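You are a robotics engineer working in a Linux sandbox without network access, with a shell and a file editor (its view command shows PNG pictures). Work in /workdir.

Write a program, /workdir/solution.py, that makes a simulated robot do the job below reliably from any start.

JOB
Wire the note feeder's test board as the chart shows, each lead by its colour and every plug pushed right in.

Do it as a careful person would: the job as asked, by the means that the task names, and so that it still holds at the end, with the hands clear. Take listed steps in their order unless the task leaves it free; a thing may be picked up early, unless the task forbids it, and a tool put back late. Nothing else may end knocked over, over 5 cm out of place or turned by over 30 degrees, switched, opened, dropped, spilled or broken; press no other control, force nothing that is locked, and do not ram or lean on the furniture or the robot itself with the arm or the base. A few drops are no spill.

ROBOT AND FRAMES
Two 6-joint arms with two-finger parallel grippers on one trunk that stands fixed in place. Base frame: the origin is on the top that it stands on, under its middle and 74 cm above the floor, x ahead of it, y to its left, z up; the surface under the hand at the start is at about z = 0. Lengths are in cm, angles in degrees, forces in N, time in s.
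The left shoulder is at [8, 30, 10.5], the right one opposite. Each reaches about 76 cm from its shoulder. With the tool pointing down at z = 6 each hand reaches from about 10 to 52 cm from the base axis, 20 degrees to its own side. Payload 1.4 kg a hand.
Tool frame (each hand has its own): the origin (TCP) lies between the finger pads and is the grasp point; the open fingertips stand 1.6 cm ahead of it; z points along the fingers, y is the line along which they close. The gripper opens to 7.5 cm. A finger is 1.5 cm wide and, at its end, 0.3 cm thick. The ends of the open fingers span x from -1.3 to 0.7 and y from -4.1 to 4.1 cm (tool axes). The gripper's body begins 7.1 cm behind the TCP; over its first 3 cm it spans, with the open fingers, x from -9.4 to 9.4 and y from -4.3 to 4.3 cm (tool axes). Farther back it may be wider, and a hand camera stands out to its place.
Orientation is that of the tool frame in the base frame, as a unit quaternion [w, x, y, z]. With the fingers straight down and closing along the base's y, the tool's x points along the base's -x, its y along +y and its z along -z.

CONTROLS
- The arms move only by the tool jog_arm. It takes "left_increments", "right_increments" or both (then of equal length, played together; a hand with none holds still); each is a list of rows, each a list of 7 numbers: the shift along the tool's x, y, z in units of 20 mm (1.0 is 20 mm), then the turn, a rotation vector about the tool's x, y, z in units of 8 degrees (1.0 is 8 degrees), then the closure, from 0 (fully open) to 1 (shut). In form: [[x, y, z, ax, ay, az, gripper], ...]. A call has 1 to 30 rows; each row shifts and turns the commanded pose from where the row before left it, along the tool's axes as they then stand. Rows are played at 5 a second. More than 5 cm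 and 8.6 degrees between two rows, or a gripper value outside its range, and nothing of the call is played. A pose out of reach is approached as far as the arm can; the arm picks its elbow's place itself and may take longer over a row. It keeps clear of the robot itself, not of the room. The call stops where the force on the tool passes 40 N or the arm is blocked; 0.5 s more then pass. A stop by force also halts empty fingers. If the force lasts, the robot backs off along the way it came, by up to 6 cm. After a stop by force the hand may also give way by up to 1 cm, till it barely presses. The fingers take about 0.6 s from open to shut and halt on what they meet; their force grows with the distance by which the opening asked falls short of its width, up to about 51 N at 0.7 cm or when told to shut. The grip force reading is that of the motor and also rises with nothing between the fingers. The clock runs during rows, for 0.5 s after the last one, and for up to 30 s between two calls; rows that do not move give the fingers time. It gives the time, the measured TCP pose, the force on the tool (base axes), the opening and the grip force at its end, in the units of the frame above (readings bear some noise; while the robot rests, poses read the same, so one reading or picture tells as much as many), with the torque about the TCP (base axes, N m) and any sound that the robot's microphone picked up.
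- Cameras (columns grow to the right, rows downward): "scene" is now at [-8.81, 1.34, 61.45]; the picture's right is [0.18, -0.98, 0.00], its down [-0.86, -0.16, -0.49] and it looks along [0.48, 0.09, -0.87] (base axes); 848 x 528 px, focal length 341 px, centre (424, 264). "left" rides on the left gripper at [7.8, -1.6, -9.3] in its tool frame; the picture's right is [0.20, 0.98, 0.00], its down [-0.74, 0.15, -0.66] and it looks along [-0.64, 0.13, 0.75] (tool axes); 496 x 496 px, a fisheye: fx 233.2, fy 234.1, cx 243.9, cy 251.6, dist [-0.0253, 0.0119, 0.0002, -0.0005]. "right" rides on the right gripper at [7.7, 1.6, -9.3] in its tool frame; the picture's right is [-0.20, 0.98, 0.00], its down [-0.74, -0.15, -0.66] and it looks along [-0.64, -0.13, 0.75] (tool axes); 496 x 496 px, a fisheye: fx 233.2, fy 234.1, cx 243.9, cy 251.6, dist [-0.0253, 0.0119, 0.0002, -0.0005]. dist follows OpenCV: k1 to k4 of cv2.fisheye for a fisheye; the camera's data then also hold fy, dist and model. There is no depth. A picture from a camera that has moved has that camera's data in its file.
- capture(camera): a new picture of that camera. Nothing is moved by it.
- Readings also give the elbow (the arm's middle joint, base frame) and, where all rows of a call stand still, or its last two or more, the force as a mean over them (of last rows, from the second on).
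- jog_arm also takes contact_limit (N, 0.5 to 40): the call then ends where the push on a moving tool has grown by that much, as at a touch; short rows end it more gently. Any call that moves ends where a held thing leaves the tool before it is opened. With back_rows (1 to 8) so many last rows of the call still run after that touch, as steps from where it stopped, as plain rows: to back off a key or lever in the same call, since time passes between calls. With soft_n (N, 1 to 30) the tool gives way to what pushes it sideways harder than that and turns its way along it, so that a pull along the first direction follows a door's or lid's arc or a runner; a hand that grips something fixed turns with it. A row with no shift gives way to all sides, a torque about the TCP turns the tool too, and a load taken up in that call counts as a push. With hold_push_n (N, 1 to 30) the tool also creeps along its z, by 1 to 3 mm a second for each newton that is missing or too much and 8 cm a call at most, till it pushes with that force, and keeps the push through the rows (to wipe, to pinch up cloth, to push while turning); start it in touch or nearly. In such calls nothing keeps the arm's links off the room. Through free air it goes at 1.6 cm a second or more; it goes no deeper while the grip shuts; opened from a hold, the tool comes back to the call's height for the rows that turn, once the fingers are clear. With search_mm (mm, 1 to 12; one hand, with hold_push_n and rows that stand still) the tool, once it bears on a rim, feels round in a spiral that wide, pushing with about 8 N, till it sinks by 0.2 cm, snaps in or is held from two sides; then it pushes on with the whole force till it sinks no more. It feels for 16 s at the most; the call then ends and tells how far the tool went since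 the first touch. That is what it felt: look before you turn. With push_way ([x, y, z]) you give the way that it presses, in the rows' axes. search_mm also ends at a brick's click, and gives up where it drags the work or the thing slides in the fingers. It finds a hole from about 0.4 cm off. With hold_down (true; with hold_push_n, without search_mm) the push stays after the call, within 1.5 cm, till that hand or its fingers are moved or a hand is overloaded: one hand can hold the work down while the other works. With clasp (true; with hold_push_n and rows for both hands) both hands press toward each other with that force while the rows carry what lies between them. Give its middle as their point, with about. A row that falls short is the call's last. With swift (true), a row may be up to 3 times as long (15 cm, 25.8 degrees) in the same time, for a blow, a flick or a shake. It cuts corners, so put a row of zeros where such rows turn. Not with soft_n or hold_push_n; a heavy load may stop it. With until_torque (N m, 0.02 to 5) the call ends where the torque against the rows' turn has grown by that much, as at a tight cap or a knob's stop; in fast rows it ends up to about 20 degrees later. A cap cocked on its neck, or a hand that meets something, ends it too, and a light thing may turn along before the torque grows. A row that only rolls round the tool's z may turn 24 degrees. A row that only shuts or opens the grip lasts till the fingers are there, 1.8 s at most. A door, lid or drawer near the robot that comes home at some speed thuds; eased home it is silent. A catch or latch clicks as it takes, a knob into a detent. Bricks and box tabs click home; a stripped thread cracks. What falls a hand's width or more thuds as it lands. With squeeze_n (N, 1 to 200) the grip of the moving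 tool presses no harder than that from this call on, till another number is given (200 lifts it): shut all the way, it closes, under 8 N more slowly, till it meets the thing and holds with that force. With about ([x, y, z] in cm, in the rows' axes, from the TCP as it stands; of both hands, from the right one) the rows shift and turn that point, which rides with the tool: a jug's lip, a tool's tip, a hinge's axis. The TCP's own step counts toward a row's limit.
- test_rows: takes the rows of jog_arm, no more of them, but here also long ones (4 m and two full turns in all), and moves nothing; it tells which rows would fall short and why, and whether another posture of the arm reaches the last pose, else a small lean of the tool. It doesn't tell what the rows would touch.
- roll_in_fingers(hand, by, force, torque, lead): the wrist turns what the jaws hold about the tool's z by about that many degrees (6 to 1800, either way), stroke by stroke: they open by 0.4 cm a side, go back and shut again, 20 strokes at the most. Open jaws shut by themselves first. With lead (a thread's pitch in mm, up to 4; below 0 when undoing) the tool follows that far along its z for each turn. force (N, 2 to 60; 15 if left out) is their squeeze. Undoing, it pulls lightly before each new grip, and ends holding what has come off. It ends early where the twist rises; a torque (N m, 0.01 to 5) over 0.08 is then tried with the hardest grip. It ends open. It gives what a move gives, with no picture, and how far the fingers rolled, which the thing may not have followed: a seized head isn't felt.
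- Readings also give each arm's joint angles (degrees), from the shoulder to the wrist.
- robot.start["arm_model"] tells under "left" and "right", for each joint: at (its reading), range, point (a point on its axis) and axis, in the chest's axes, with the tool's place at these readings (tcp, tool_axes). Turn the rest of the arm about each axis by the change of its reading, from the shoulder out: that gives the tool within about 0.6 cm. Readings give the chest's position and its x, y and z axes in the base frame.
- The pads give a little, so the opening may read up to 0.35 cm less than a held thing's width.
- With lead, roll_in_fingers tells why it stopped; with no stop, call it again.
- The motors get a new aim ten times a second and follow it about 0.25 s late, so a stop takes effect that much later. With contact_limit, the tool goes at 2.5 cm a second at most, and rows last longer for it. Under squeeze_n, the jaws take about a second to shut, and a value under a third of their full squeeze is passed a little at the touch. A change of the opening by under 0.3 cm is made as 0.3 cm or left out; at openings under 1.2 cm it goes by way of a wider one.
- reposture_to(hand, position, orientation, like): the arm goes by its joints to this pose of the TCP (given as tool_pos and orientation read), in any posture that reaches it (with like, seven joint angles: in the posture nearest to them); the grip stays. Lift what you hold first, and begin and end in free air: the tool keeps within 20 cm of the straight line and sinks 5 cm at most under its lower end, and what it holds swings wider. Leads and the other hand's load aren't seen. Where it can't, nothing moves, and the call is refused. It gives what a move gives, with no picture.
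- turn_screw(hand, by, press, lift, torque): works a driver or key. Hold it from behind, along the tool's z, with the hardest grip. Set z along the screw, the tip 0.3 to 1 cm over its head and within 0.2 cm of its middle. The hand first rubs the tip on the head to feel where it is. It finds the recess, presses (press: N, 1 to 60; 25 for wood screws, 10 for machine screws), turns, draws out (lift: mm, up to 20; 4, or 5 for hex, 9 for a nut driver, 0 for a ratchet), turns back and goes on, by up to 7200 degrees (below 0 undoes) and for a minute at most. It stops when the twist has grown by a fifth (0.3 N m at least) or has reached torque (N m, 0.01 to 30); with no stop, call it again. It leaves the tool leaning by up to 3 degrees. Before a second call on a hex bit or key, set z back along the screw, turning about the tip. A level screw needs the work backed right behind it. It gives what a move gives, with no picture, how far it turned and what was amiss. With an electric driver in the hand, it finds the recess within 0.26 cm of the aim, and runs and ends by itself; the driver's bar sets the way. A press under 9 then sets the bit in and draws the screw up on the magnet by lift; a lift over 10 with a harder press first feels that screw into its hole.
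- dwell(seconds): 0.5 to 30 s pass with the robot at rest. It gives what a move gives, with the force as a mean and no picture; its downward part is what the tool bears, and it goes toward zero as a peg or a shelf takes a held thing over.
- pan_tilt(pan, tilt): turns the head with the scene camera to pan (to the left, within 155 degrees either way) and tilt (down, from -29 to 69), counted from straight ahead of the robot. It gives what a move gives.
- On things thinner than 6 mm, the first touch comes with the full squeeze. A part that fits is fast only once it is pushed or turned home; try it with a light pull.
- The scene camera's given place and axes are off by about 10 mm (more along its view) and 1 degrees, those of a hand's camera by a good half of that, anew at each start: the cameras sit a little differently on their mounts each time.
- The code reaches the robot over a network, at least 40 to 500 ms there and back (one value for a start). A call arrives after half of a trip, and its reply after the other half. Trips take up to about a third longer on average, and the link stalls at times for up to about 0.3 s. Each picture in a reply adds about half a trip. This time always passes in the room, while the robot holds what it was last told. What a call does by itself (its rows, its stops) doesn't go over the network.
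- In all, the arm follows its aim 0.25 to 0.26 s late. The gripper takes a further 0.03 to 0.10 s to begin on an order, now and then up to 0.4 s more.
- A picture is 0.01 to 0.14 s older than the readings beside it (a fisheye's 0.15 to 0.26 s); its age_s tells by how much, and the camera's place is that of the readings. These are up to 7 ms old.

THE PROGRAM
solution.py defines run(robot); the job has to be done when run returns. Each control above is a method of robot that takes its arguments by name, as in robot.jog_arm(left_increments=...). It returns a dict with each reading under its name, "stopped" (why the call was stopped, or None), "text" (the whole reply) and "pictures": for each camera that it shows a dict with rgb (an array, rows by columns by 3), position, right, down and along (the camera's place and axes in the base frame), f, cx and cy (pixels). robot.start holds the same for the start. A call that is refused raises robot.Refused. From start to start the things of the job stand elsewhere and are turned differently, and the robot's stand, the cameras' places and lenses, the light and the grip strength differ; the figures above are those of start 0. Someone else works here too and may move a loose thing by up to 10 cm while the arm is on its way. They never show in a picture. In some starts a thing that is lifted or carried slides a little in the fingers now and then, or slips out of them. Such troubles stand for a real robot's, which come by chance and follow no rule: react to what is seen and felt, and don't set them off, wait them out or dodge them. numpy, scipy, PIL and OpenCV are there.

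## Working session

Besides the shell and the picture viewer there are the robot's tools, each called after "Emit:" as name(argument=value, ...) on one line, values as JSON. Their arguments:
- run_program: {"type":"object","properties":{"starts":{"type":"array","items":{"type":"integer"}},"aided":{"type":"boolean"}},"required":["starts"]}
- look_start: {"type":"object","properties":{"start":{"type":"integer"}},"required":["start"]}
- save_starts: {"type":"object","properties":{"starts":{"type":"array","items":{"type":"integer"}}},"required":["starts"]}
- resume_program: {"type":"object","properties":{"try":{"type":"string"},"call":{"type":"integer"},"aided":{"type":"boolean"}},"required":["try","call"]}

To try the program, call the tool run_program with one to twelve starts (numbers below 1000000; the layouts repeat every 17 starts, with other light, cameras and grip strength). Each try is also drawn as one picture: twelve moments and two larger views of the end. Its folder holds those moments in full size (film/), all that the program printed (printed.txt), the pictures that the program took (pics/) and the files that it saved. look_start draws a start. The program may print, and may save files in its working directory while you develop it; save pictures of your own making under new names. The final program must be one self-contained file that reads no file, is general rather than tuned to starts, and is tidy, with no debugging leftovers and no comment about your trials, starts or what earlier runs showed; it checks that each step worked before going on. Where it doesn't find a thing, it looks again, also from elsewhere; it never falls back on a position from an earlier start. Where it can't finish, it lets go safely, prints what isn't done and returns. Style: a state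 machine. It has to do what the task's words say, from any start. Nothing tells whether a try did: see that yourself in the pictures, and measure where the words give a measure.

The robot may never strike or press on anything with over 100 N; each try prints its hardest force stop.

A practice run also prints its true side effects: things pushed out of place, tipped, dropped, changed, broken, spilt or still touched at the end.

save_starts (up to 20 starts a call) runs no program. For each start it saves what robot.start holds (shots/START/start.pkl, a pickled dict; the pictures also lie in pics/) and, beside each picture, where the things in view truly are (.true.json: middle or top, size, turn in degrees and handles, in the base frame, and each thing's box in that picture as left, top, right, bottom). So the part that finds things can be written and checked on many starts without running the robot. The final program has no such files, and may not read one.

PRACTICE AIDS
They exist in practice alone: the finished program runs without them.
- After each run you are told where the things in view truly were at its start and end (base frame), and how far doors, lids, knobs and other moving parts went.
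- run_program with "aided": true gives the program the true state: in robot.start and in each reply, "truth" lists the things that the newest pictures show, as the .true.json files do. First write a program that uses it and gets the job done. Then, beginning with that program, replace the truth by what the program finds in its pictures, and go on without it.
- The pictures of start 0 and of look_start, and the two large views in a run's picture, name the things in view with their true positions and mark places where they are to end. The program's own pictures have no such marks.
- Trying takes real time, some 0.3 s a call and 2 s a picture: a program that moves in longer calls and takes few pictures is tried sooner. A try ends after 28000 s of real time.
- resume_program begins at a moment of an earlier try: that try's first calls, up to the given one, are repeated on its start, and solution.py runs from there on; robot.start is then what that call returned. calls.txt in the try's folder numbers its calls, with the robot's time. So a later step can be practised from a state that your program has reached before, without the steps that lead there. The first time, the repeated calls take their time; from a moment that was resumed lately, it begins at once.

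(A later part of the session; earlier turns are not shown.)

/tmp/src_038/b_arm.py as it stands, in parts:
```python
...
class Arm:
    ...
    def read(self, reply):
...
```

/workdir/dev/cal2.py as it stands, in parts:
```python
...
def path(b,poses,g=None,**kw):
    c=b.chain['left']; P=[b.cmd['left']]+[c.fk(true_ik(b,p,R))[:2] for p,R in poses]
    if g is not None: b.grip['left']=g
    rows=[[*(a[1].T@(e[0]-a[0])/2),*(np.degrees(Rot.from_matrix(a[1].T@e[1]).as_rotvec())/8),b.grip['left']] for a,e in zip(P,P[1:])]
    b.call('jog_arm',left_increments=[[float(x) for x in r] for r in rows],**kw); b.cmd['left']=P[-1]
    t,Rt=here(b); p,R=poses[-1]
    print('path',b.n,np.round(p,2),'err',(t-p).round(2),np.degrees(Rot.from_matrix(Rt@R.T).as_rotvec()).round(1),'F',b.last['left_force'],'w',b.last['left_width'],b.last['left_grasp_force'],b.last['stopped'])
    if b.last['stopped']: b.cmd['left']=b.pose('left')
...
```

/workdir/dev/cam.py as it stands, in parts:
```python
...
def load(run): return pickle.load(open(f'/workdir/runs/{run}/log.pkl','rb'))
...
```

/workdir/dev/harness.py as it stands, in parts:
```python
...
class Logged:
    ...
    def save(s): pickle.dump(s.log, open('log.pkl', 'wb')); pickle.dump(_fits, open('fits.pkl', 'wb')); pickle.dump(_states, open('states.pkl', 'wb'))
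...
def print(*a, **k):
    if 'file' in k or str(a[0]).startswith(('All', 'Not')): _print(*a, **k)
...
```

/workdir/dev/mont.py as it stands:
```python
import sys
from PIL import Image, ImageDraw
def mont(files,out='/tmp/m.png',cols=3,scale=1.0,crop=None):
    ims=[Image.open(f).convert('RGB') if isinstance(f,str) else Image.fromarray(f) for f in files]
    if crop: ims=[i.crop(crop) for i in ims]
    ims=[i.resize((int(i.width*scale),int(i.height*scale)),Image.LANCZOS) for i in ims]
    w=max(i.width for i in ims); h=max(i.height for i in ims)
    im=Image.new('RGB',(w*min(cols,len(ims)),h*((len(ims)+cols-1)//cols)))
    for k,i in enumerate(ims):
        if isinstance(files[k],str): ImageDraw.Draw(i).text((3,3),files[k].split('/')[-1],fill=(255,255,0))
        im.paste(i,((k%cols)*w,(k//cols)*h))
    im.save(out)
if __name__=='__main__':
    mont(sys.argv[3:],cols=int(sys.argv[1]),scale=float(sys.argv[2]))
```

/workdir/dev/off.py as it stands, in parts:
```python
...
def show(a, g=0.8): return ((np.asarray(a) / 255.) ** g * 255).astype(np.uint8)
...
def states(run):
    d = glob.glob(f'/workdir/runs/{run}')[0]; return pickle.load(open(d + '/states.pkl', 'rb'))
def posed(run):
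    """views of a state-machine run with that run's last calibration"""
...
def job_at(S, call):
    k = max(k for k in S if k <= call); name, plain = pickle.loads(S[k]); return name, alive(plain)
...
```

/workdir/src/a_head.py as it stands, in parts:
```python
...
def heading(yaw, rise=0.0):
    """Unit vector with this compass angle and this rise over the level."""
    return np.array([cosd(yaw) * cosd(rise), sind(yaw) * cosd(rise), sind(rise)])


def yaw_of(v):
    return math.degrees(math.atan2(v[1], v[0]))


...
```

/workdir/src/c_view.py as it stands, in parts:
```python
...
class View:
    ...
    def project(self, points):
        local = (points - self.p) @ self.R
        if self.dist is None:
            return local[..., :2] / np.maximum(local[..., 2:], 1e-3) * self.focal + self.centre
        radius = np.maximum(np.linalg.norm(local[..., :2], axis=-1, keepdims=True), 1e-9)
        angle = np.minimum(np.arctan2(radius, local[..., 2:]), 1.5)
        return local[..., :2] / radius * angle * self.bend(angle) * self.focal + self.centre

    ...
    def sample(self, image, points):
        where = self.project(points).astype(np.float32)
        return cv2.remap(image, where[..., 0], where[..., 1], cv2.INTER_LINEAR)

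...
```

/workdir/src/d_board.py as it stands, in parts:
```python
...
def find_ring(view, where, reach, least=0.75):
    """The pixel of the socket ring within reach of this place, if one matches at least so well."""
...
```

Emit:
resume_program(try="038_start403", call=839, aided=true)

```text
start 403: the program ran to its end; ended at 1374 s after 2 calls; force stops 0; side effects: none; picture: runs/040_start403/film.png
truly, at the start (base frame, cm): red lead middle [25.2, -1.8, 0.3]; red plug middle [33.6, 3.1, 0.6], turned 101.0 degrees; red plug middle [34.9, -0.6, 0.6], turned -67.0 degrees; yellow lead middle [27.9, -6.7, 0.3]; yellow plug middle [37.5, -4.5, 0.6], turned 87.0 degrees; yellow plug middle [37.5, -8.5, 0.6], turned -82.0 degrees; blue lead middle [40.5, 52.2, 0.3]; blue plug middle [36.3, 61.0, 0.6], turned -178.0 degrees; blue plug middle [40.2, 61.9, 0.6], turned 25.0 degrees; black lead middle [34.9, -18.4, 0.3]; black plug middle [43.3, -13.4, 0.6], turned 98.0 degrees; black plug middle [44.6, -17.2, 0.6], turned -59.0 degrees; test board middle [30.0, 26.2, 3.0], turned -100.0 degrees; wiring chart middle [59.5, 21.3, 13.3], turned -87.0 degrees
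truly, at the end (base frame, cm): red lead middle [34.5, 39.2, 9.1]; red plug middle [29.0, 37.5, 5.8], turned -32.0 degrees; red plug middle [34.9, 36.5, 6.1], turned -34.0 degrees; yellow lead middle [27.8, 27.1, 14.6]; yellow plug middle [25.9, 19.8, 5.8], turned 64.0 degrees; yellow plug middle [28.3, 33.6, 5.8], turned 46.0 degrees; blue lead middle [28.6, 17.6, 12.1]; blue plug middle [31.1, 14.8, 5.8], turned -13.0 degrees; blue plug middle [25.2, 15.9, 5.8], turned -102.0 degrees; black lead middle [32.0, 26.0, 14.2]; black plug middle [31.8, 18.8, 5.8], turned 76.0 degrees; black plug middle [34.2, 32.6, 5.8], turned 54.0 degrees; test board middle [30.0, 26.2, 3.0], turned -100.0 degrees; wiring chart middle [59.5, 21.3, 13.3], turned -87.0 degrees
start {'name': 'red lead', 'centre': [34.5, 39.2, 9.1], 'corners': [[29.0, 37.5, 8.1], [29.0, 37.5, 8.5], [37.1, 36.6, 9.0], [35.3, 43.4, 9.4]], 'top_z': 12.3}
start {'name': 'red plug', 'centre': [29.0, 37.5, 5.8], 'size': [1.2, 1.2, 5.0], 'yaw': -32.0, 'tilt': 0, 'foot_top_z': [3.3, 8.3]}
start {'name': 'red plug', 'centre': [34.9, 36.5, 6.1], 'size': [1.2, 1.2, 5.0], 'yaw': -34.0, 'tilt': 0, 'foot_top_z': [3.6, 8.6]}
left {'name': 'red lead', 'centre': [34.5, 39.2, 9.1], 'corners': [[29.0, 37.5, 8.1], [29.0, 37.5, 8.5], [37.1, 36.6, 9.0], [35.3, 43.4, 9.4]], 'top_z': 12.3}
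left {'name': 'red plug', 'centre': [29.0, 37.5, 5.8], 'size': [1.2, 1.2, 5.0], 'yaw': -32.0, 'tilt': 0, 'foot_top_z': [3.3, 8.3]}
left {'name': 'red plug', 'centre': [34.9, 36.5, 6.1], 'size': [1.2, 1.2, 5.0], 'yaw': -34.0, 'tilt': 0, 'foot_top_z': [3.6, 8.6]}
scene {'name': 'red lead', 'centre': [34.5, 39.2, 9.1], 'corners': [[29.0, 37.5, 8.1], [29.0, 37.5, 8.5], [37.1, 36.6, 9.0], [35.3, 43.4, 9.4]], 'top_z': 12.3}
scene {'name': 'red plug', 'centre': [29.0, 37.5, 5.8], 'size': [1.2, 1.2, 5.0], 'yaw': -32.0, 'tilt': 0, 'foot_top_z': [3.3, 8.3]}
scene {'name': 'red plug', 'centre': [34.9, 36.5, 6.1], 'size': [1.2, 1.2, 5.0], 'yaw': -34.0, 'tilt': 0, 'foot_top_z': [3.6, 8.6]}
```

```bash
cd /workdir; python3 - <<'E'
import glob,os
calls=[l.split() for l in open('runs/038_start403/calls.txt')]
caps=[(int(c[0]),c[1]) for c in calls if c[3]=='capture']
pics=sorted((int(os.path.basename(f).split('_')[0]),os.path.basename(f)) for f in glob.glob('runs/038_start403/pics/*.png'))
pics=[p for p in pics if p[0]>0]
print(len(caps),len(pics))
for c,p in zip(caps,pics):
    if p[0]>540: print(c,p[1],end='; ')
E
sed -n 525,568p runs/038_start403/calls.txt | tr '\n' ';'
```

```text
159 159
(492, '799.4') 542_right.png; (502, '814.6') 552_left.png; (504, '817.4') 554_left.png; (506, '819.2') 556_left.png; (513, '828.2') 564_left.png; (522, '853.9') 573_left.png; (524, '859.1') 575_left.png; (548, '900.7') 600_left.png; (551, '906.4') 603_left.png; (553, '910.8') 605_left.png; (557, '920.3') 610_left.png; (559, '922.2') 612_left.png; (565, '928.3') 618_left.png; (569, '936.3') 622_left.png; (572, '943.2') 625_right.png; (574, '944.9') 627_right.png; (582, '957.5') 635_left.png; (584, '961.0') 637_left.png; (586, '962.9') 640_left.png; (594, '974.0') 648_left.png; (598, '982.1') 652_left.png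; (600, '987.0') 654_left.png; (625, '1027.1') 680_left.png; (628, '1033.5') 683_left.png; (632, '1042.4') 687_left.png; (634, '1044.3') 689_left.png; (640, '1050.2') 695_left.png; (648, '1078.2') 704_left.png; (653, '1086.6') 709_right.png; (656, '1089.6') 712_right.png; (667, '1106.5') 723_left.png; (669, '1109.1') 725_left.png; (672, '1112.2') 728_left.png; (682, '1124.9') 738_left.png; (690, '1145.3') 747_left.png; (692, '1150.2') 749_left.png; (727, '1210.5') 785_left.png; (730, '1216.3') 788_left.png; (732, '1219.8') 790_left.png; (736, '1228.3') 794_left.png; (739, '1231.4') 797_left.png; (745, '1237.4') 803_left.png; (748, '1241.9') 806_left.png; (751, '1248.3') 809_right.png; (753, '1250.0') 811_right.png; (762, '1264.2') 821_left.png; (764, '1266.9') 823_left.png; (766, '1268.7') 825_left.png; (773, '1277.9') 832_left.png; (777, '1285.3') 836_left.png; (779, '1290.0') 838_left.png; (804, '1331.6') 864_left.png; (808, '1337.9') 868_left.png; (811, '1339.7') 871_left.png; (814, '1341.6') 874_left.png; (817, '1343.5') 877_left.png; (820, '1349.8') 880_left.png; (824, '1355.9') 884_left.png; (827, '1357.8') 887_left.png; (830, '1361.7') 890_left.png; (834, '1367.3') 894_left.png; (836, '1372.0') 896_left.png; (839, '1373.8') 899_left.png; 525 864.1 s jog_arm;526 865.5 s jog_arm;527 866.9 s jog_arm;528 868.3 s jog_arm;529 869.7 s jog_arm;530 871.1 s jog_arm;531 872.5 s jog_arm;532 873.8 s jog_arm;533 875.2 s jog_arm;534 880.2 s jog_arm;535 881.8 s jog_arm;536 882.8 s jog_arm;537 884.2 s jog_arm;538 885.6 s jog_arm;539 887.0 s jog_arm;540 888.3 s jog_arm;541 889.7 s jog_arm;542 891.1 s jog_arm;543 892.5 s jog_arm;544 897.0 s jog_arm;545 898.5 s jog_arm;546 899.8 s jog_arm;547 900.6 s jog_arm;548 900.7 s capture;549 902.8 s jog_arm;550 906.3 s jog_arm;551 906.4 s capture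;552 910.6 s jog_arm;553 910.8 s capture;554 913.7 s reposture_to;555 914.5 s reposture_to;556 920.3 s jog_arm;557 920.3 s capture;558 922.2 s jog_arm;559 922.2 s capture;560 923.9 s jog_arm;561 925.1 s jog_arm;562 926.1 s jog_arm;563 927.4 s jog_arm;564 928.2 s jog_arm;565 928.3 s capture;566 931.8 s jog_arm;567 935.4 s jog_arm;568 936.2 s jog_arm;
```

Emit:
resume_program(try="038_start403", call=548, aided=true)

```text
start 403: the program ran to its end; ended at 901 s after 2 calls; force stops 0; side effects: none; picture: runs/041_start403/film.png
truly, at the start (base frame, cm): red lead middle [25.2, -1.8, 0.3]; red plug middle [33.6, 3.1, 0.6], turned 101.0 degrees; red plug middle [34.9, -0.6, 0.6], turned -67.0 degrees; yellow lead middle [27.9, -6.7, 0.3]; yellow plug middle [37.5, -4.5, 0.6], turned 87.0 degrees; yellow plug middle [37.5, -8.5, 0.6], turned -82.0 degrees; blue lead middle [40.5, 52.2, 0.3]; blue plug middle [36.3, 61.0, 0.6], turned -178.0 degrees; blue plug middle [40.2, 61.9, 0.6], turned 25.0 degrees; black lead middle [34.9, -18.4, 0.3]; black plug middle [43.3, -13.4, 0.6], turned 98.0 degrees; black plug middle [44.6, -17.2, 0.6], turned -59.0 degrees; test board middle [30.0, 26.2, 3.0], turned -100.0 degrees; wiring chart middle [59.5, 21.3, 13.3], turned -87.0 degrees
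truly, at the end (base frame, cm): red lead middle [34.3, 41.5, 4.6]; red plug middle [34.9, 55.3, 0.9], turned -96.0 degrees; red plug middle [34.9, 36.5, 6.0], turned -54.0 degrees; yellow lead middle [27.9, 27.1, 14.6]; yellow plug middle [25.9, 19.8, 5.8], turned 68.0 degrees; yellow plug middle [28.3, 33.6, 5.8], turned 48.0 degrees; blue lead middle [40.5, 52.2, 0.3]; blue plug middle [36.3, 61.0, 0.6], turned -178.0 degrees; blue plug middle [40.2, 61.9, 0.6], turned 25.0 degrees; black lead middle [32.1, 26.0, 14.2]; black plug middle [31.8, 18.8, 5.8], turned 79.0 degrees; black plug middle [34.2, 32.6, 5.8], turned 53.0 degrees; test board middle [30.0, 26.2, 3.0], turned -100.0 degrees; wiring chart middle [59.5, 21.3, 13.3], turned -87.0 degrees
start {'name': 'red lead', 'centre': [34.3, 41.5, 4.6], 'corners': [[35.3, 53.1, 1.3], [31.9, 38.0, 4.5], [37.4, 36.0, 8.2], [35.3, 53.1, 1.3]], 'top_z': 10.1}
start {'name': 'red plug', 'centre': [34.9, 55.3, 0.9], 'size': [1.2, 1.2, 5.0], 'yaw': -96.0, 'tilt': 77, 'foot_top_z': [-0.3, 2.0]}
start {'name': 'red plug', 'centre': [34.9, 36.5, 6.0], 'size': [1.2, 1.2, 5.0], 'yaw': -54.0, 'tilt': 1, 'foot_top_z': [3.5, 8.5]}
left {'name': 'red lead', 'centre': [34.3, 41.5, 4.6], 'corners': [[35.3, 53.1, 1.3], [31.9, 38.0, 4.5], [37.4, 36.0, 8.2], [35.3, 53.1, 1.3]], 'top_z': 10.1}
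left {'name': 'red plug', 'centre': [34.9, 55.3, 0.9], 'size': [1.2, 1.2, 5.0], 'yaw': -96.0, 'tilt': 77, 'foot_top_z': [-0.3, 2.0]}
left {'name': 'red plug', 'centre': [34.9, 36.5, 6.0], 'size': [1.2, 1.2, 5.0], 'yaw': -54.0, 'tilt': 1, 'foot_top_z': [3.5, 8.5]}
scene {'name': 'red lead', 'centre': [34.3, 41.5, 4.6], 'corners': [[35.3, 53.1, 1.3], [31.9, 38.0, 4.5], [37.4, 36.0, 8.2], [35.3, 53.1, 1.3]], 'top_z': 10.1}
scene {'name': 'red plug', 'centre': [34.9, 55.3, 0.9], 'size': [1.2, 1.2, 5.0], 'yaw': -96.0, 'tilt': 77, 'foot_top_z': [-0.3, 2.0]}
scene {'name': 'red plug', 'centre': [34.9, 36.5, 6.0], 'size': [1.2, 1.2, 5.0], 'yaw': -54.0, 'tilt': 1, 'foot_top_z': [3.5, 8.5]}
```

```bash
cd /workdir; cat > solution.py <<'E'
import numpy as np
from scipy.spatial.transform import Rotation
def run(robot):
    def tell(tag, r):
        c = robot.capture(camera='left')
        print(tag, r.get('stopped'), r['left_tool_pos'], r['left_force'], r['left_width'], r['left_grasp_force'],
              [(t['centre'], t['tilt']) for t in c.get('truth', []) if t['name'] == 'red plug' and t['centre'][2] > 4])
    r = robot.start
    tell('start', r)
    for i in range(8):
        w, x, y, z = r['left_orientation']; R = Rotation.from_quat([x, y, z, w]).as_matrix()
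        d = R.T @ np.array([0, 0, -0.25]) / 2
        r = robot.jog_arm(left_increments=[[*map(float, d), 0, 0, 0, 1.0], [0, 0, 0, 0, 0, 0, 1.0], [0, 0, 0, 0, 0, 0, 1.0]])
        tell(i, r)
        if r['stopped']: break
E
```

```text
(no output)
```

Emit:
resume_program(try="038_start403", call=543, aided=true)

```text
start 403: the program ran to its end; ended at 899 s after 11 calls; force stops 1, the hardest at 40 N; side effects: fd red lead b is still touched; fd red lead is still touched; picture: runs/042_start403/film.png
truly, at the start (base frame, cm): red lead middle [25.2, -1.8, 0.3]; red plug middle [33.6, 3.1, 0.6], turned 101.0 degrees; red plug middle [34.9, -0.6, 0.6], turned -67.0 degrees; yellow lead middle [27.9, -6.7, 0.3]; yellow plug middle [37.5, -4.5, 0.6], turned 87.0 degrees; yellow plug middle [37.5, -8.5, 0.6], turned -82.0 degrees; blue lead middle [40.5, 52.2, 0.3]; blue plug middle [36.3, 61.0, 0.6], turned -178.0 degrees; blue plug middle [40.2, 61.9, 0.6], turned 25.0 degrees; black lead middle [34.9, -18.4, 0.3]; black plug middle [43.3, -13.4, 0.6], turned 98.0 degrees; black plug middle [44.6, -17.2, 0.6], turned -59.0 degrees; test board middle [30.0, 26.2, 3.0], turned -100.0 degrees; wiring chart middle [59.5, 21.3, 13.3], turned -87.0 degrees
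truly, at the end (base frame, cm): red lead middle [34.2, 41.4, 4.6]; red plug middle [34.9, 55.3, 0.9], turned -97.0 degrees; red plug middle [34.8, 36.5, 6.0], turned -54.0 degrees; yellow lead middle [27.9, 27.1, 14.6]; yellow plug middle [25.9, 19.8, 5.8], turned 68.0 degrees; yellow plug middle [28.3, 33.6, 5.8], turned 48.0 degrees; blue lead middle [40.5, 52.2, 0.3]; blue plug middle [36.3, 61.0, 0.6], turned -178.0 degrees; blue plug middle [40.2, 61.9, 0.6], turned 25.0 degrees; black lead middle [32.1, 26.0, 14.2]; black plug middle [31.8, 18.8, 5.8], turned 79.0 degrees; black plug middle [34.2, 32.6, 5.8], turned 53.0 degrees; test board middle [30.0, 26.2, 3.0], turned -100.0 degrees; wiring chart middle [59.5, 21.3, 13.3], turned -87.0 degrees
start None [33.79, 37.14, 6.64] [0.0, -0.3, 30.8] 1.13 59.9 [([34.9, 36.5, 6.0], 1)]
0 None [33.79, 37.13, 6.63] [0.5, 0.4, 31.9] 1.13 59.9 [([34.9, 36.5, 6.0], 1)]
1 None [33.78, 37.13, 6.61] [-0.5, 0.5, 33.5] 1.13 60.2 [([34.8, 36.5, 6.0], 1)]
2 None [33.76, 37.13, 6.59] [-0.8, 0.9, 35.8] 1.13 60.1 [([34.8, 36.5, 6.0], 1)]
3 None [33.76, 37.17, 6.59] [-2.5, 0.7, 38.5] 1.13 59.9 [([34.8, 36.5, 6.0], 1)]
4 stopped in row 2 (left hand): the force on the tool passed its limit at 40 N (the readings are from after the stop); the commanded pose is now the measured one [34.4, 37.11, 7.49] [-1.4, 0.3, 4.3] 1.13 59.8 [([34.8, 36.5, 6.0], 1)]
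```

```bash
cd /workdir; ls runs/042_start403/pics; python3 - <<'E'
import cv2,glob,numpy as np
fs=['runs/038_start403/pics/573_left.png','runs/038_start403/pics/575_left.png']+sorted(glob.glob('runs/042_start403/pics/*_left.png'))[-6:][::5]+['runs/038_start403/pics/600_left.png']
ims=[]
for f in fs:
    a=cv2.imread(f); a=((a/255.)**0.7*255).astype(np.uint8)
    ims.append(cv2.resize(np.rot90(a[110:330,134:354],2),None,fx=2,fy=2,interpolation=cv2.INTER_CUBIC))
ims+= [0*ims[0]]*(6-len(ims))
cv2.imwrite('/tmp/m.png',np.vstack([np.hstack(ims[:3]),np.hstack(ims[3:])])); print(fs)
E
```

```text
597_left.json
597_left.png
599_left.json
599_left.png
601_left.json
601_left.png
603_left.json
603_left.png
605_left.json
605_left.png
607_left.json
607_left.png
['runs/038_start403/pics/573_left.png', 'runs/038_start403/pics/575_left.png', 'runs/042_start403/pics/597_left.png', 'runs/042_start403/pics/607_left.png', 'runs/038_start403/pics/600_left.png']
```

View /tmp/m.png

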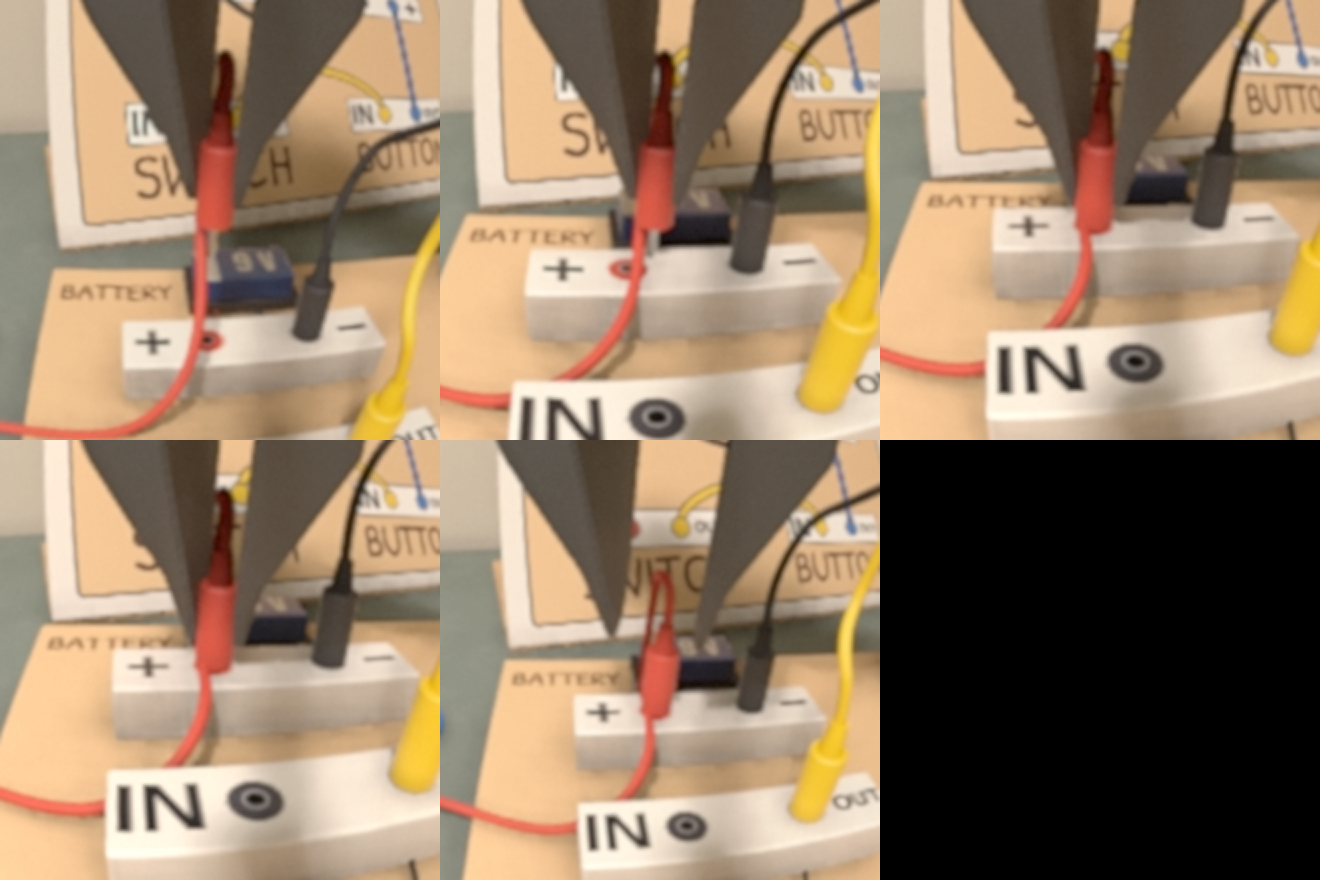

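```bash
cd /workdir; ls -d runs/*/log.pkl | wc -l; ls -d runs/03[0-7]*/log.pkl | tr '\n' ' '; grep -n "STATE insert" -A12 runs/037_start311/notes.txt | head -60; cat dev/harness.py | head -90
```

```text
82
runs/030_start0/log.pkl runs/030_start1/log.pkl runs/030_start11/log.pkl runs/030_start13/log.pkl runs/030_start2/log.pkl runs/030_start8/log.pkl runs/031_start2/log.pkl runs/031_start3/log.pkl runs/031_start4/log.pkl runs/031_start5/log.pkl runs/031_start6/log.pkl runs/031_start7/log.pkl runs/034_start10/log.pkl runs/034_start12/log.pkl runs/034_start14/log.pkl runs/034_start15/log.pkl runs/034_start16/log.pkl runs/034_start9/log.pkl runs/035_start12/log.pkl runs/036_start204/log.pkl runs/036_start205/log.pkl runs/036_start206/log.pkl runs/036_start207/log.pkl runs/036_start208/log.pkl runs/036_start209/log.pkl runs/036_start210/log.pkl runs/036_start211/log.pkl runs/036_start212/log.pkl runs/036_start213/log.pkl runs/036_start215/log.pkl runs/036_start217/log.pkl runs/037_start306/log.pkl runs/037_start309/log.pkl runs/037_start310/log.pkl runs/037_start311/log.pkl runs/037_start313/log.pkl runs/037_start315/log.pkl 96:STATE insert black BATTERY - call 121 t 228.8
97-    observe 123 black [0.7  0.34 0.53] 42 [-0.05  0.32 -0.21] [-0.57  0.36  0.  ]
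98-    observe 123 black [0.73 0.37 0.53] 42 [-0.07  0.49 -0.33] [-1.45  0.24  0.01]
99-    load [0.23 0.   1.14] 62.38 0.0 width 1.12 quality 0.18 0.19
100-    board 0.4 0.4 [0. 0. 0.]
101-    hole [ 0.06  0.01 -0.  ]
102-    peck [-0.01  0.8   0.  ] depth 0.04 [1.  1.  7.8] truth (array([ 0.09, -0.28,  4.  ]), 2)
103-    observe 125 black [0.75 0.37 0.56] 42 [-0.03  0.27 -0.14] [1.48 0.05 0.01]
104-    miss [0.03 0.79 0.  ] True tilt [0.33 0.74] truth (array([-0.83, -0.04,  0.  ]), 1)
105-    peck [-0.04  0.02  0.  ] depth 0.37 [-0.6  1.2  3.6] truth (array([-0.83, -0.04,  0.  ]), 1)
106-STATE seat black BATTERY - call 126 t 238.3
107-    push 6 True [-0.06 -0.03 -0.8 ] [0.8 0.8 7.6]
108-    push 10 True [-0.07 -0.14 -1.38] [-0.7  0.6 10.1]
--
198:STATE insert black MOTOR - call 203 t 351.6
199-    observe 205 black [0.68 0.26 0.56] 43 [ 0.06  0.13 -0.07] [-0.4  -0.48  0.  ]
200-    observe 205 black [0.7  0.28 0.57] 43 [ 0.21  0.34 -0.23] [-1.4   0.77  0.01]
201-    load [0.33 0.01 1.2 ] 62.29 -0.01 width 1.12 quality 0.14 0.16
202-    board 0.59 0.58 [0. 0. 0.]
203-    hole [-0.04 -0.02 -0.  ]
204-    peck [0.26 0.78 0.  ] depth 0.01 [ 0.6 -0.5  9.7] truth (array([ 0.02, -0.2 ,  3.9 ]), 0)
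205-    observe 207 black [0.77 0.37 0.57] 43 [ 0.17  0.25 -0.17] [-2.36  1.87 -0.01]
206-    miss [0.19 0.58 0.  ] True tilt [-0.6  -0.67] truth (array([-0.8 ,  0.14,  0.  ]), 0)
207-    peck [0.07 0.2  0.  ] depth 0.02 [ 0.  -0.5 11.7] truth (array([-0.8 ,  0.14,  0.  ]), 0)
208-    observe 209 black [0.82 0.43 0.56] 43 [ 0.18  0.27 -0.18] [ 1.06 -0.76  0.  ]
209-    miss [0.02 0.22 0.  ] True tilt [0.5  0.38] truth (array([-0.29, -0.02,  0.  ]), 1)
210-    peck [0.06 0.08 0.  ] depth 0.02 [-0.9 -0.7 10.1] truth (array([-0.29, -0.02,  0.  ]), 1)
--
305:STATE insert yellow SWITCH OUT call 296 t 497.4
306-    observe 298 yellow [0.83 0.8  0.61] 43 [ 0.29 -0.11 -0.17] [-1.56 -3.56 -0.02]
307-    observe 298 yellow [0.86 0.81 0.63] 43 [ 0.46 -0.18 -0.25] [-0.5  -1.01 -0.01]
308-    load [0.27 0.01 1.16] 60.9 0.0 width 1.12 quality 0.49 0.51
309-    board 0.52 0.51 [ 0.02 -0.3   0.  ]
310-    hole [ 0.13 -0.02 -0.  ]
311-    peck [ 0.31 -0.83  0.  ] depth -0.03 [-0.8  1.2 10.1] truth (array([-0.03,  0.3 ,  4.  ]), 3)
312-    observe 300 yellow [0.79 0.76 0.62] 42 [ 0.24 -0.1  -0.14] [-1.16 -2.53 -0.  ]
313-    miss [ 0.56 -0.89  0.  ] True tilt [ 1.3  -0.57] truth (array([0.84, 0.76, 0.  ]), 1)
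314-    peck [-0.25  0.07  0.  ] depth 0.44 [-1.4  2.1  5.2] truth (array([0.84, 0.76, 0.  ]), 1)
315-STATE seat yellow SWITCH OUT call 301 t 506.9
316-    push 6 True [-0.02  0.04 -0.76] [-1.   0.9  7.6]
317-    push 10 True [-0.09  0.05 -1.01] [-0.7  2.9 13.9]
--
410:STATE insert yellow BUTTON IN call 384 t 629.2
411-    observe 386 yellow [0.71 0.7  0.5 ] 41 [ 0.17  0.43 -0.32] [ 2.6  -1.29 -0.01]
412-    observe 386 yellow [0.75 0.73 0.49] 43 [ 0.25  0.62 -0.42] [ 0.6  -0.33 -0.  ]
413-    load [0.29 0.01 1.13] 63.42 0.0 width 1.12 quality 0.35 0.36
414-    board 0.46 0.46 [0. 0. 0.]
415-    hole [ 0.06  0.01 -0.  ]
416-    peck [0.19 0.79 0.  ] depth 0.05 [-1.9  0.4 11.3] truth (array([-0.18,  0.07,  3.9 ]), 0)
417-    observe 388 yellow [0.66 0.65 0.53] 42 [ 0.13  0.3  -0.14] [-0.11  0.21  0.  ]
418-    miss [0.13 0.68 0.  ] False tilt [-0.1  0.2] truth (array([-0.98,  0.11,  0.  ]), 2)
419-    peck [0.06 0.11 0.  ] depth 0.35 [-1.1 -1.5  5.7] truth (array([-0.98,  0.11,  0.  ]), 2)
420-STATE seat yellow BUTTON IN call 389 t 638.5
421-    push 6 True [-0.09 -0.12 -0.68] [-0.9  0.5  6.8]
422-    push 10 True [-0.09 -0.17 -0.82] [ 0.2 -1.1 14.5]
--
493:STATE insert red BATTERY + call 471 t 761.8
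494-    observe 473 red [0.91 0.85 0.61] 43 [ 0.2  -0.02 -0.13] [ 0.33 -1.15  0.01]
495-    observe 473 red [0.93 0.85 0.62] 43 [ 0.31 -0.05 -0.19] [ 0.65 -0.36  0.  ]
496-    load [0.34 0.01 1.15] 62.88 0.01 width 1.12 quality 0.52 0.53


# ---- development harness
import pickle, time as _time, base64, zlib, traceback
class Logged:
    def __init__(s, robot):
        s._r = robot; s.start = robot.start; s.Refused = robot.Refused; s.log = []; s.n = 0; s.clock = 0; s.truth = []; s.keep('start', {}, robot.start)
    def keep(s, name, kw, r):
        s.last = r; s.clock = r.get('time', s.clock)
        for p in r.get('pictures', {}).values(): p['tag'] = s.n
        if r.get('pictures'): s.truth = r.get('truth', [])
        r = dict(r); r.pop('text', None)
        if r.get('stopped'): note('!! stopped', r['stopped'])
        if any('reach' in k for k in r): note('!! reach', [k for k in r if 'reach' in k])
        if 'pictures' in r: r['pictures'] = {c: {k: v for k, v in p.items() if k != 'rgb'} for c, p in r['pictures'].items()}
        s.log.append((name, kw, r))
    def __getattr__(s, name):
        if name.startswith('__'): raise AttributeError(name)
        def call(**kw):
            r = getattr(s._r, name)(**kw); s.n += 1; s.keep(name, kw, r)
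            return r
        return call
    def save(s): pickle.dump(s.log, open('log.pkl', 'wb')); pickle.dump(_fits, open('fits.pkl', 'wb')); pickle.dump(_states, open('states.pkl', 'wb'))
def truth(r, name): return [t for t in r.get('truth', []) if name in t['name']]
_notes = open('notes.txt', 'w'); _fits = []; _states = {}; _tb = {}
def note(*a):
    with np.printoptions(suppress=True, precision=2, linewidth=200): print(*[round(float(x), 2) if isinstance(x, (float, np.floating)) else x for x in a], file=_notes, flush=True)
def keep_fit(view, belief, fit, screens, colour, seen):
    _fits.append((view.tag, colour, view.p, view.R, belief.centre, belief.axis, belief.doubt.copy(), fit.centre, fit.axis, list(screens), seen))
def _true_board(job):
    for t in job.robot.truth:
        if 'board' in t['name']: _tb['b'] = Board(*t['centre'][:2], t['yaw'])
    if 'b' not in _tb:
        for t in truth(job.robot.start, 'board'): _tb['b'] = Board(*t['centre'][:2], t['yaw'])
    return _tb.get('b')
def true_plug(job, plug):
    """belief minus truth, in the board's axes"""
    T = [np.array(t['centre']) for t in job.robot.truth if t['name'] == job.colour + ' plug']; B = _true_board(job)
    if not T or B is None: return None
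    return min((job.room.board.local(plug.at(0.15)) - B.local(t) for t in T), key=np.linalg.norm)
def true_tip(job):
    T = [t for t in job.robot.truth if t['name'] == job.colour + ' plug']; B = _true_board(job)
    if not T or B is None: return None
    t = min(T, key=lambda t: math.dist(t['centre'], B.socket(job.socket)))
    return B.local(np.array(t['centre'])) - (*SOCKETS[job.socket], 7.2), t.get('tilt')
def _plain(x):
    if isinstance(x, Logged): return ('$robot',)
    if hasattr(x, '__self__') and isinstance(x.__self__, Job): return ('$method', x.__name__)
    if isinstance(x, (Arm, Chain, Board, Room, Plug, Job)): return ('$' + type(x).__name__, {k: _plain(v) for k, v in vars(x).items() if k != 'survey'})
    if isinstance(x, dict): return {k: _plain(v) for k, v in x.items()}
    if isinstance(x, (list, tuple)): return type(x)(_plain(v) for v in x)
    return x
def _alive(x, robot):
    if isinstance(x, tuple) and x and isinstance(x[0], str) and x[0].startswith('$'):
        if x[0] == '$robot': return robot
        if x[0] == '$method': return x
        o = object.__new__(globals()[x[0][1:]]); vars(o).update({k: _alive(v, robot) for k, v in x[1].items()}); return o
    if isinstance(x, dict): return {k: _alive(v, robot) for k, v in x.items()}
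    if isinstance(x, (list, tuple)): return type(x)(_alive(v, robot) for v in x)
    return x
class _Enough(Exception): pass
LIMIT = 99; RESUME = None
def checkpoint(job, state):
    _states[job.robot.n] = pickle.dumps((state.__name__, _plain(job)))
    if job.room and len(job.home) >= LIMIT: raise _Enough
def run(robot):
    r = Logged(robot)
    try:
        if RESUME:
            name, plain = pickle.loads(zlib.decompress(base64.b64decode(RESUME[min(RESUME, key=lambda t: abs(t - robot.start['time']))]))); job = _alive(plain, r); job.survey = getattr(job, name)
            if getattr(job, 'again', None): job.again = getattr(job, job.again[1])
            for k, v in DEFAULTS.items(): vars(job).setdefault(k, v)
            for a in (job.left, job.right): vars(a).setdefault('aim_known', True)
            job.room.arms = (job.left, job.right)
            if MORE: globals()['LIMIT'] = len(job.home) + MORE
        else: job = Job(r)
        job.run()
    except _Enough: pass
    except Exception: note(traceback.format_exc()); raise
    finally: r.save()
DEFAULTS = {}; MORE = 0
def keep_cand(*a): pass
_print = print
def print(*a, **k):
    if 'file' in k or str(a[0]).startswith(('All', 'Not')): _print(*a, **k)
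ONLY = None
def restrict(job):
    if ONLY:
        for c in job.todo[:job.todo.index(ONLY[0])]:
            for n in job.wiring[c]: job.room.seated[n] = c
```

```bash
cd /workdir; cat > dev/t60.py <<'E'
exec(open('/workdir/dev/off.py').read())
import re
out=[]
for d in sorted(glob.glob('/workdir/runs/03[4-7]*/log.pkl')):
    run=d.split('/')[-2]
    try: A,V,log,B,TB=posed(run); S=states(run)
    except Exception as e: print(run,e); continue
    byc={v.call:v for v in V}
    L=open(f'/workdir/runs/{run}/notes.txt').read().split('\n')
    for i,l in enumerate(L):
        if l.startswith('    miss'):
            m=re.match(r'\s+observe (\d+) (\w+)',L[i-1])
            if not m: continue
            n=int(m[1]); v=byc[n]
            later=[k for k in S if k>n]
            if not later: continue
            name,j=job_at(S,min(later))
            hole=j.hole
            ring=find_ring(v,hole,0.4)
            off=None if ring is None else v.hit(ring,BLOCK_TOP)-hole
            keep=dict(run=run,n=n,colour=m[2],socket=j.socket,hole=hole,off=off,p=v.p,R=v.R,rgb=v.rgb,focal=v.focal,centre=v.centre,dist=v.dist,cast=v.arm.cast,todo=set(j.todo)|{m[2]},yaw=j.room.board.yaw)
            out.append(keep)
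    print(run,len(out),flush=True)
pickle.dump(out,open('/tmp/pecks.pkl','wb'))
E
python3 dev/t60.py 2>&1 | tail -30
```

```text
034_start10 8
034_start12 19
034_start14 28
034_start15 38
034_start16 52
034_start9 52
035_start12 'left'
036_start204 69
036_start205 78
036_start206 88
036_start207 98
036_start208 113
036_start209 121
036_start210 130
036_start211 140
036_start212 148
036_start213 161
036_start215 172
036_start217 183
037_start306 191
037_start309 200
037_start310 211
037_start311 226
037_start313 238
037_start315 247
```

```bash
cd /workdir; cat > dev/t61.py <<'E'
exec(open('/workdir/dev/off.py').read())
K=pickle.load(open('/tmp/pecks.pkl','rb'))
class FA: pass
def mk(k):
    v=object.__new__(View); v.rgb,v.p,v.R,v.focal,v.centre,v.dist=[k[x] for x in('rgb','p','R','focal','centre','dist')]; v.cache={}; v.arm=FA(); v.arm.cast=k['cast']; v.tag=k['n']; return v
offs=np.array([np.linalg.norm(k['off']) for k in K if k['off'] is not None]); print(len(offs),len(K),np.percentile(offs,[50,90,99,100]))
ims=[];res=[]
for k in K:
    v=mk(k); hole=k['hole']; t=yaw_of(v.p-hole)
    row=[]
    for r in (0.85,0.95,1.05):
        arc=hole+r*np.array([[heading(t+a) for a in range(-120,121,5)]])
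        own=v.sample(v.hue(k['colour']),arc).max()
        oth=max([v.sample(v.hue(c),arc).max() for c in k['todo'] if c!=k['colour']]+[0])
        row+= [own,oth]
    res.append(row)
    c=v.project(hole).round().astype(int); im=cv2.resize(show(v.rgb,0.8)[c[1]-36:c[1]+36,c[0]-36:c[0]+36],None,fx=1.45,fy=1.45,interpolation=cv2.INTER_CUBIC)
    im=np.ascontiguousarray(np.rot90(im,2)); cv2.putText(im,str(len(ims)),(1,10),0,0.35,(0,255,0)); ims.append(im)
res=np.array(res)
for c in COLOURS:
    m=np.array([k['colour']==c for k in K]); print(c,m.sum(),'\n',np.percentile(res[m],[50,90,97,100],axis=0))
for i in np.argsort(-res[:,2:4].max(1))[:14]: print(i,K[i]['run'],K[i]['n'],K[i]['colour'],K[i]['socket'],res[i],K[i]['off'])
for j,part in enumerate((ims[:132],ims[132:])):
    part=part+[0*ims[0]]*(-len(part)%12)
    Image.fromarray(np.vstack([np.hstack(part[i:i+12]) for i in range(0,len(part),12)])).save(f'/tmp/m{j}.png')
E
python3 dev/t61.py
```

```text
236 247 [0.13 0.24 0.37 0.38]
red 54 
 [[0.   0.   0.   0.   0.   0.  ]
 [0.51 0.   0.1  0.   0.   0.  ]
 [0.96 0.1  0.38 0.1  0.04 0.1 ]
 [1.   0.51 0.69 0.47 0.2  0.41]]
yellow 52 
 [[0.   0.   0.   0.   0.   0.  ]
 [0.   0.01 0.   0.   0.   0.  ]
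 [0.   0.08 0.   0.1  0.   0.11]
 [0.   0.12 0.   0.17 0.   0.12]]
black 74 
 [[0.18 0.   0.17 0.   0.16 0.  ]
 [0.5  0.   0.39 0.   0.38 0.  ]
 [0.76 0.01 0.52 0.02 0.51 0.02]
 [0.91 0.1  0.8  0.1  0.8  0.1 ]]
blue 67 
 [[0.   0.   0.   0.   0.   0.  ]
 [0.   0.   0.   0.   0.   0.  ]
 [0.12 0.4  0.12 0.17 0.12 0.14]
 [1.   0.51 1.   0.35 1.   0.36]]
235 037_start313 683 blue MOTOR + [1. 0. 1. 0. 1. 0.] None
236 037_start313 685 blue MOTOR + [1. 0. 1. 0. 1. 0.] None
52 036_start204 125 black BATTERY - [0.7 0.  0.8 0.  0.8 0. ] None
106 036_start208 552 red BATTERY + [1.   0.   0.69 0.   0.2  0.  ] None
58 036_start204 137 black BATTERY - [0.8  0.   0.55 0.   0.42 0.  ] [ 0.08 -0.21  0.  ]
53 036_start204 127 black BATTERY - [0.5  0.   0.52 0.   0.53 0.  ] [ 0.06 -0.05  0.  ]
163 036_start215 199 black MOTOR - [0.48 0.   0.52 0.   0.54 0.  ] [0.02 0.02 0.  ]
184 037_start306 206 black MOTOR - [0.5  0.   0.49 0.   0.43 0.  ] [-0.07 -0.12  0.  ]
11 034_start12 485 red BATTERY + [0.52 0.51 0.1  0.47 0.   0.41] None
60 036_start204 141 black BATTERY - [0.76 0.   0.46 0.   0.45 0.  ] [ 0.12 -0.16  0.  ]
107 036_start208 554 red BATTERY + [1.   0.   0.45 0.   0.05 0.  ] [-0.36 -0.03  0.  ]
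62 036_start204 330 black MOTOR - [0.45 0.   0.44 0.   0.39 0.  ] [ 0.05 -0.1   0.  ]
202 037_start310 212 black MOTOR - [0.44 0.   0.4  0.   0.36 0.  ] [ 0.03 -0.07  0.  ]
59 036_start204 139 black BATTERY - [0.73 0.   0.38 0.   0.35 0.  ] [ 0.1 -0.2  0. ]
```

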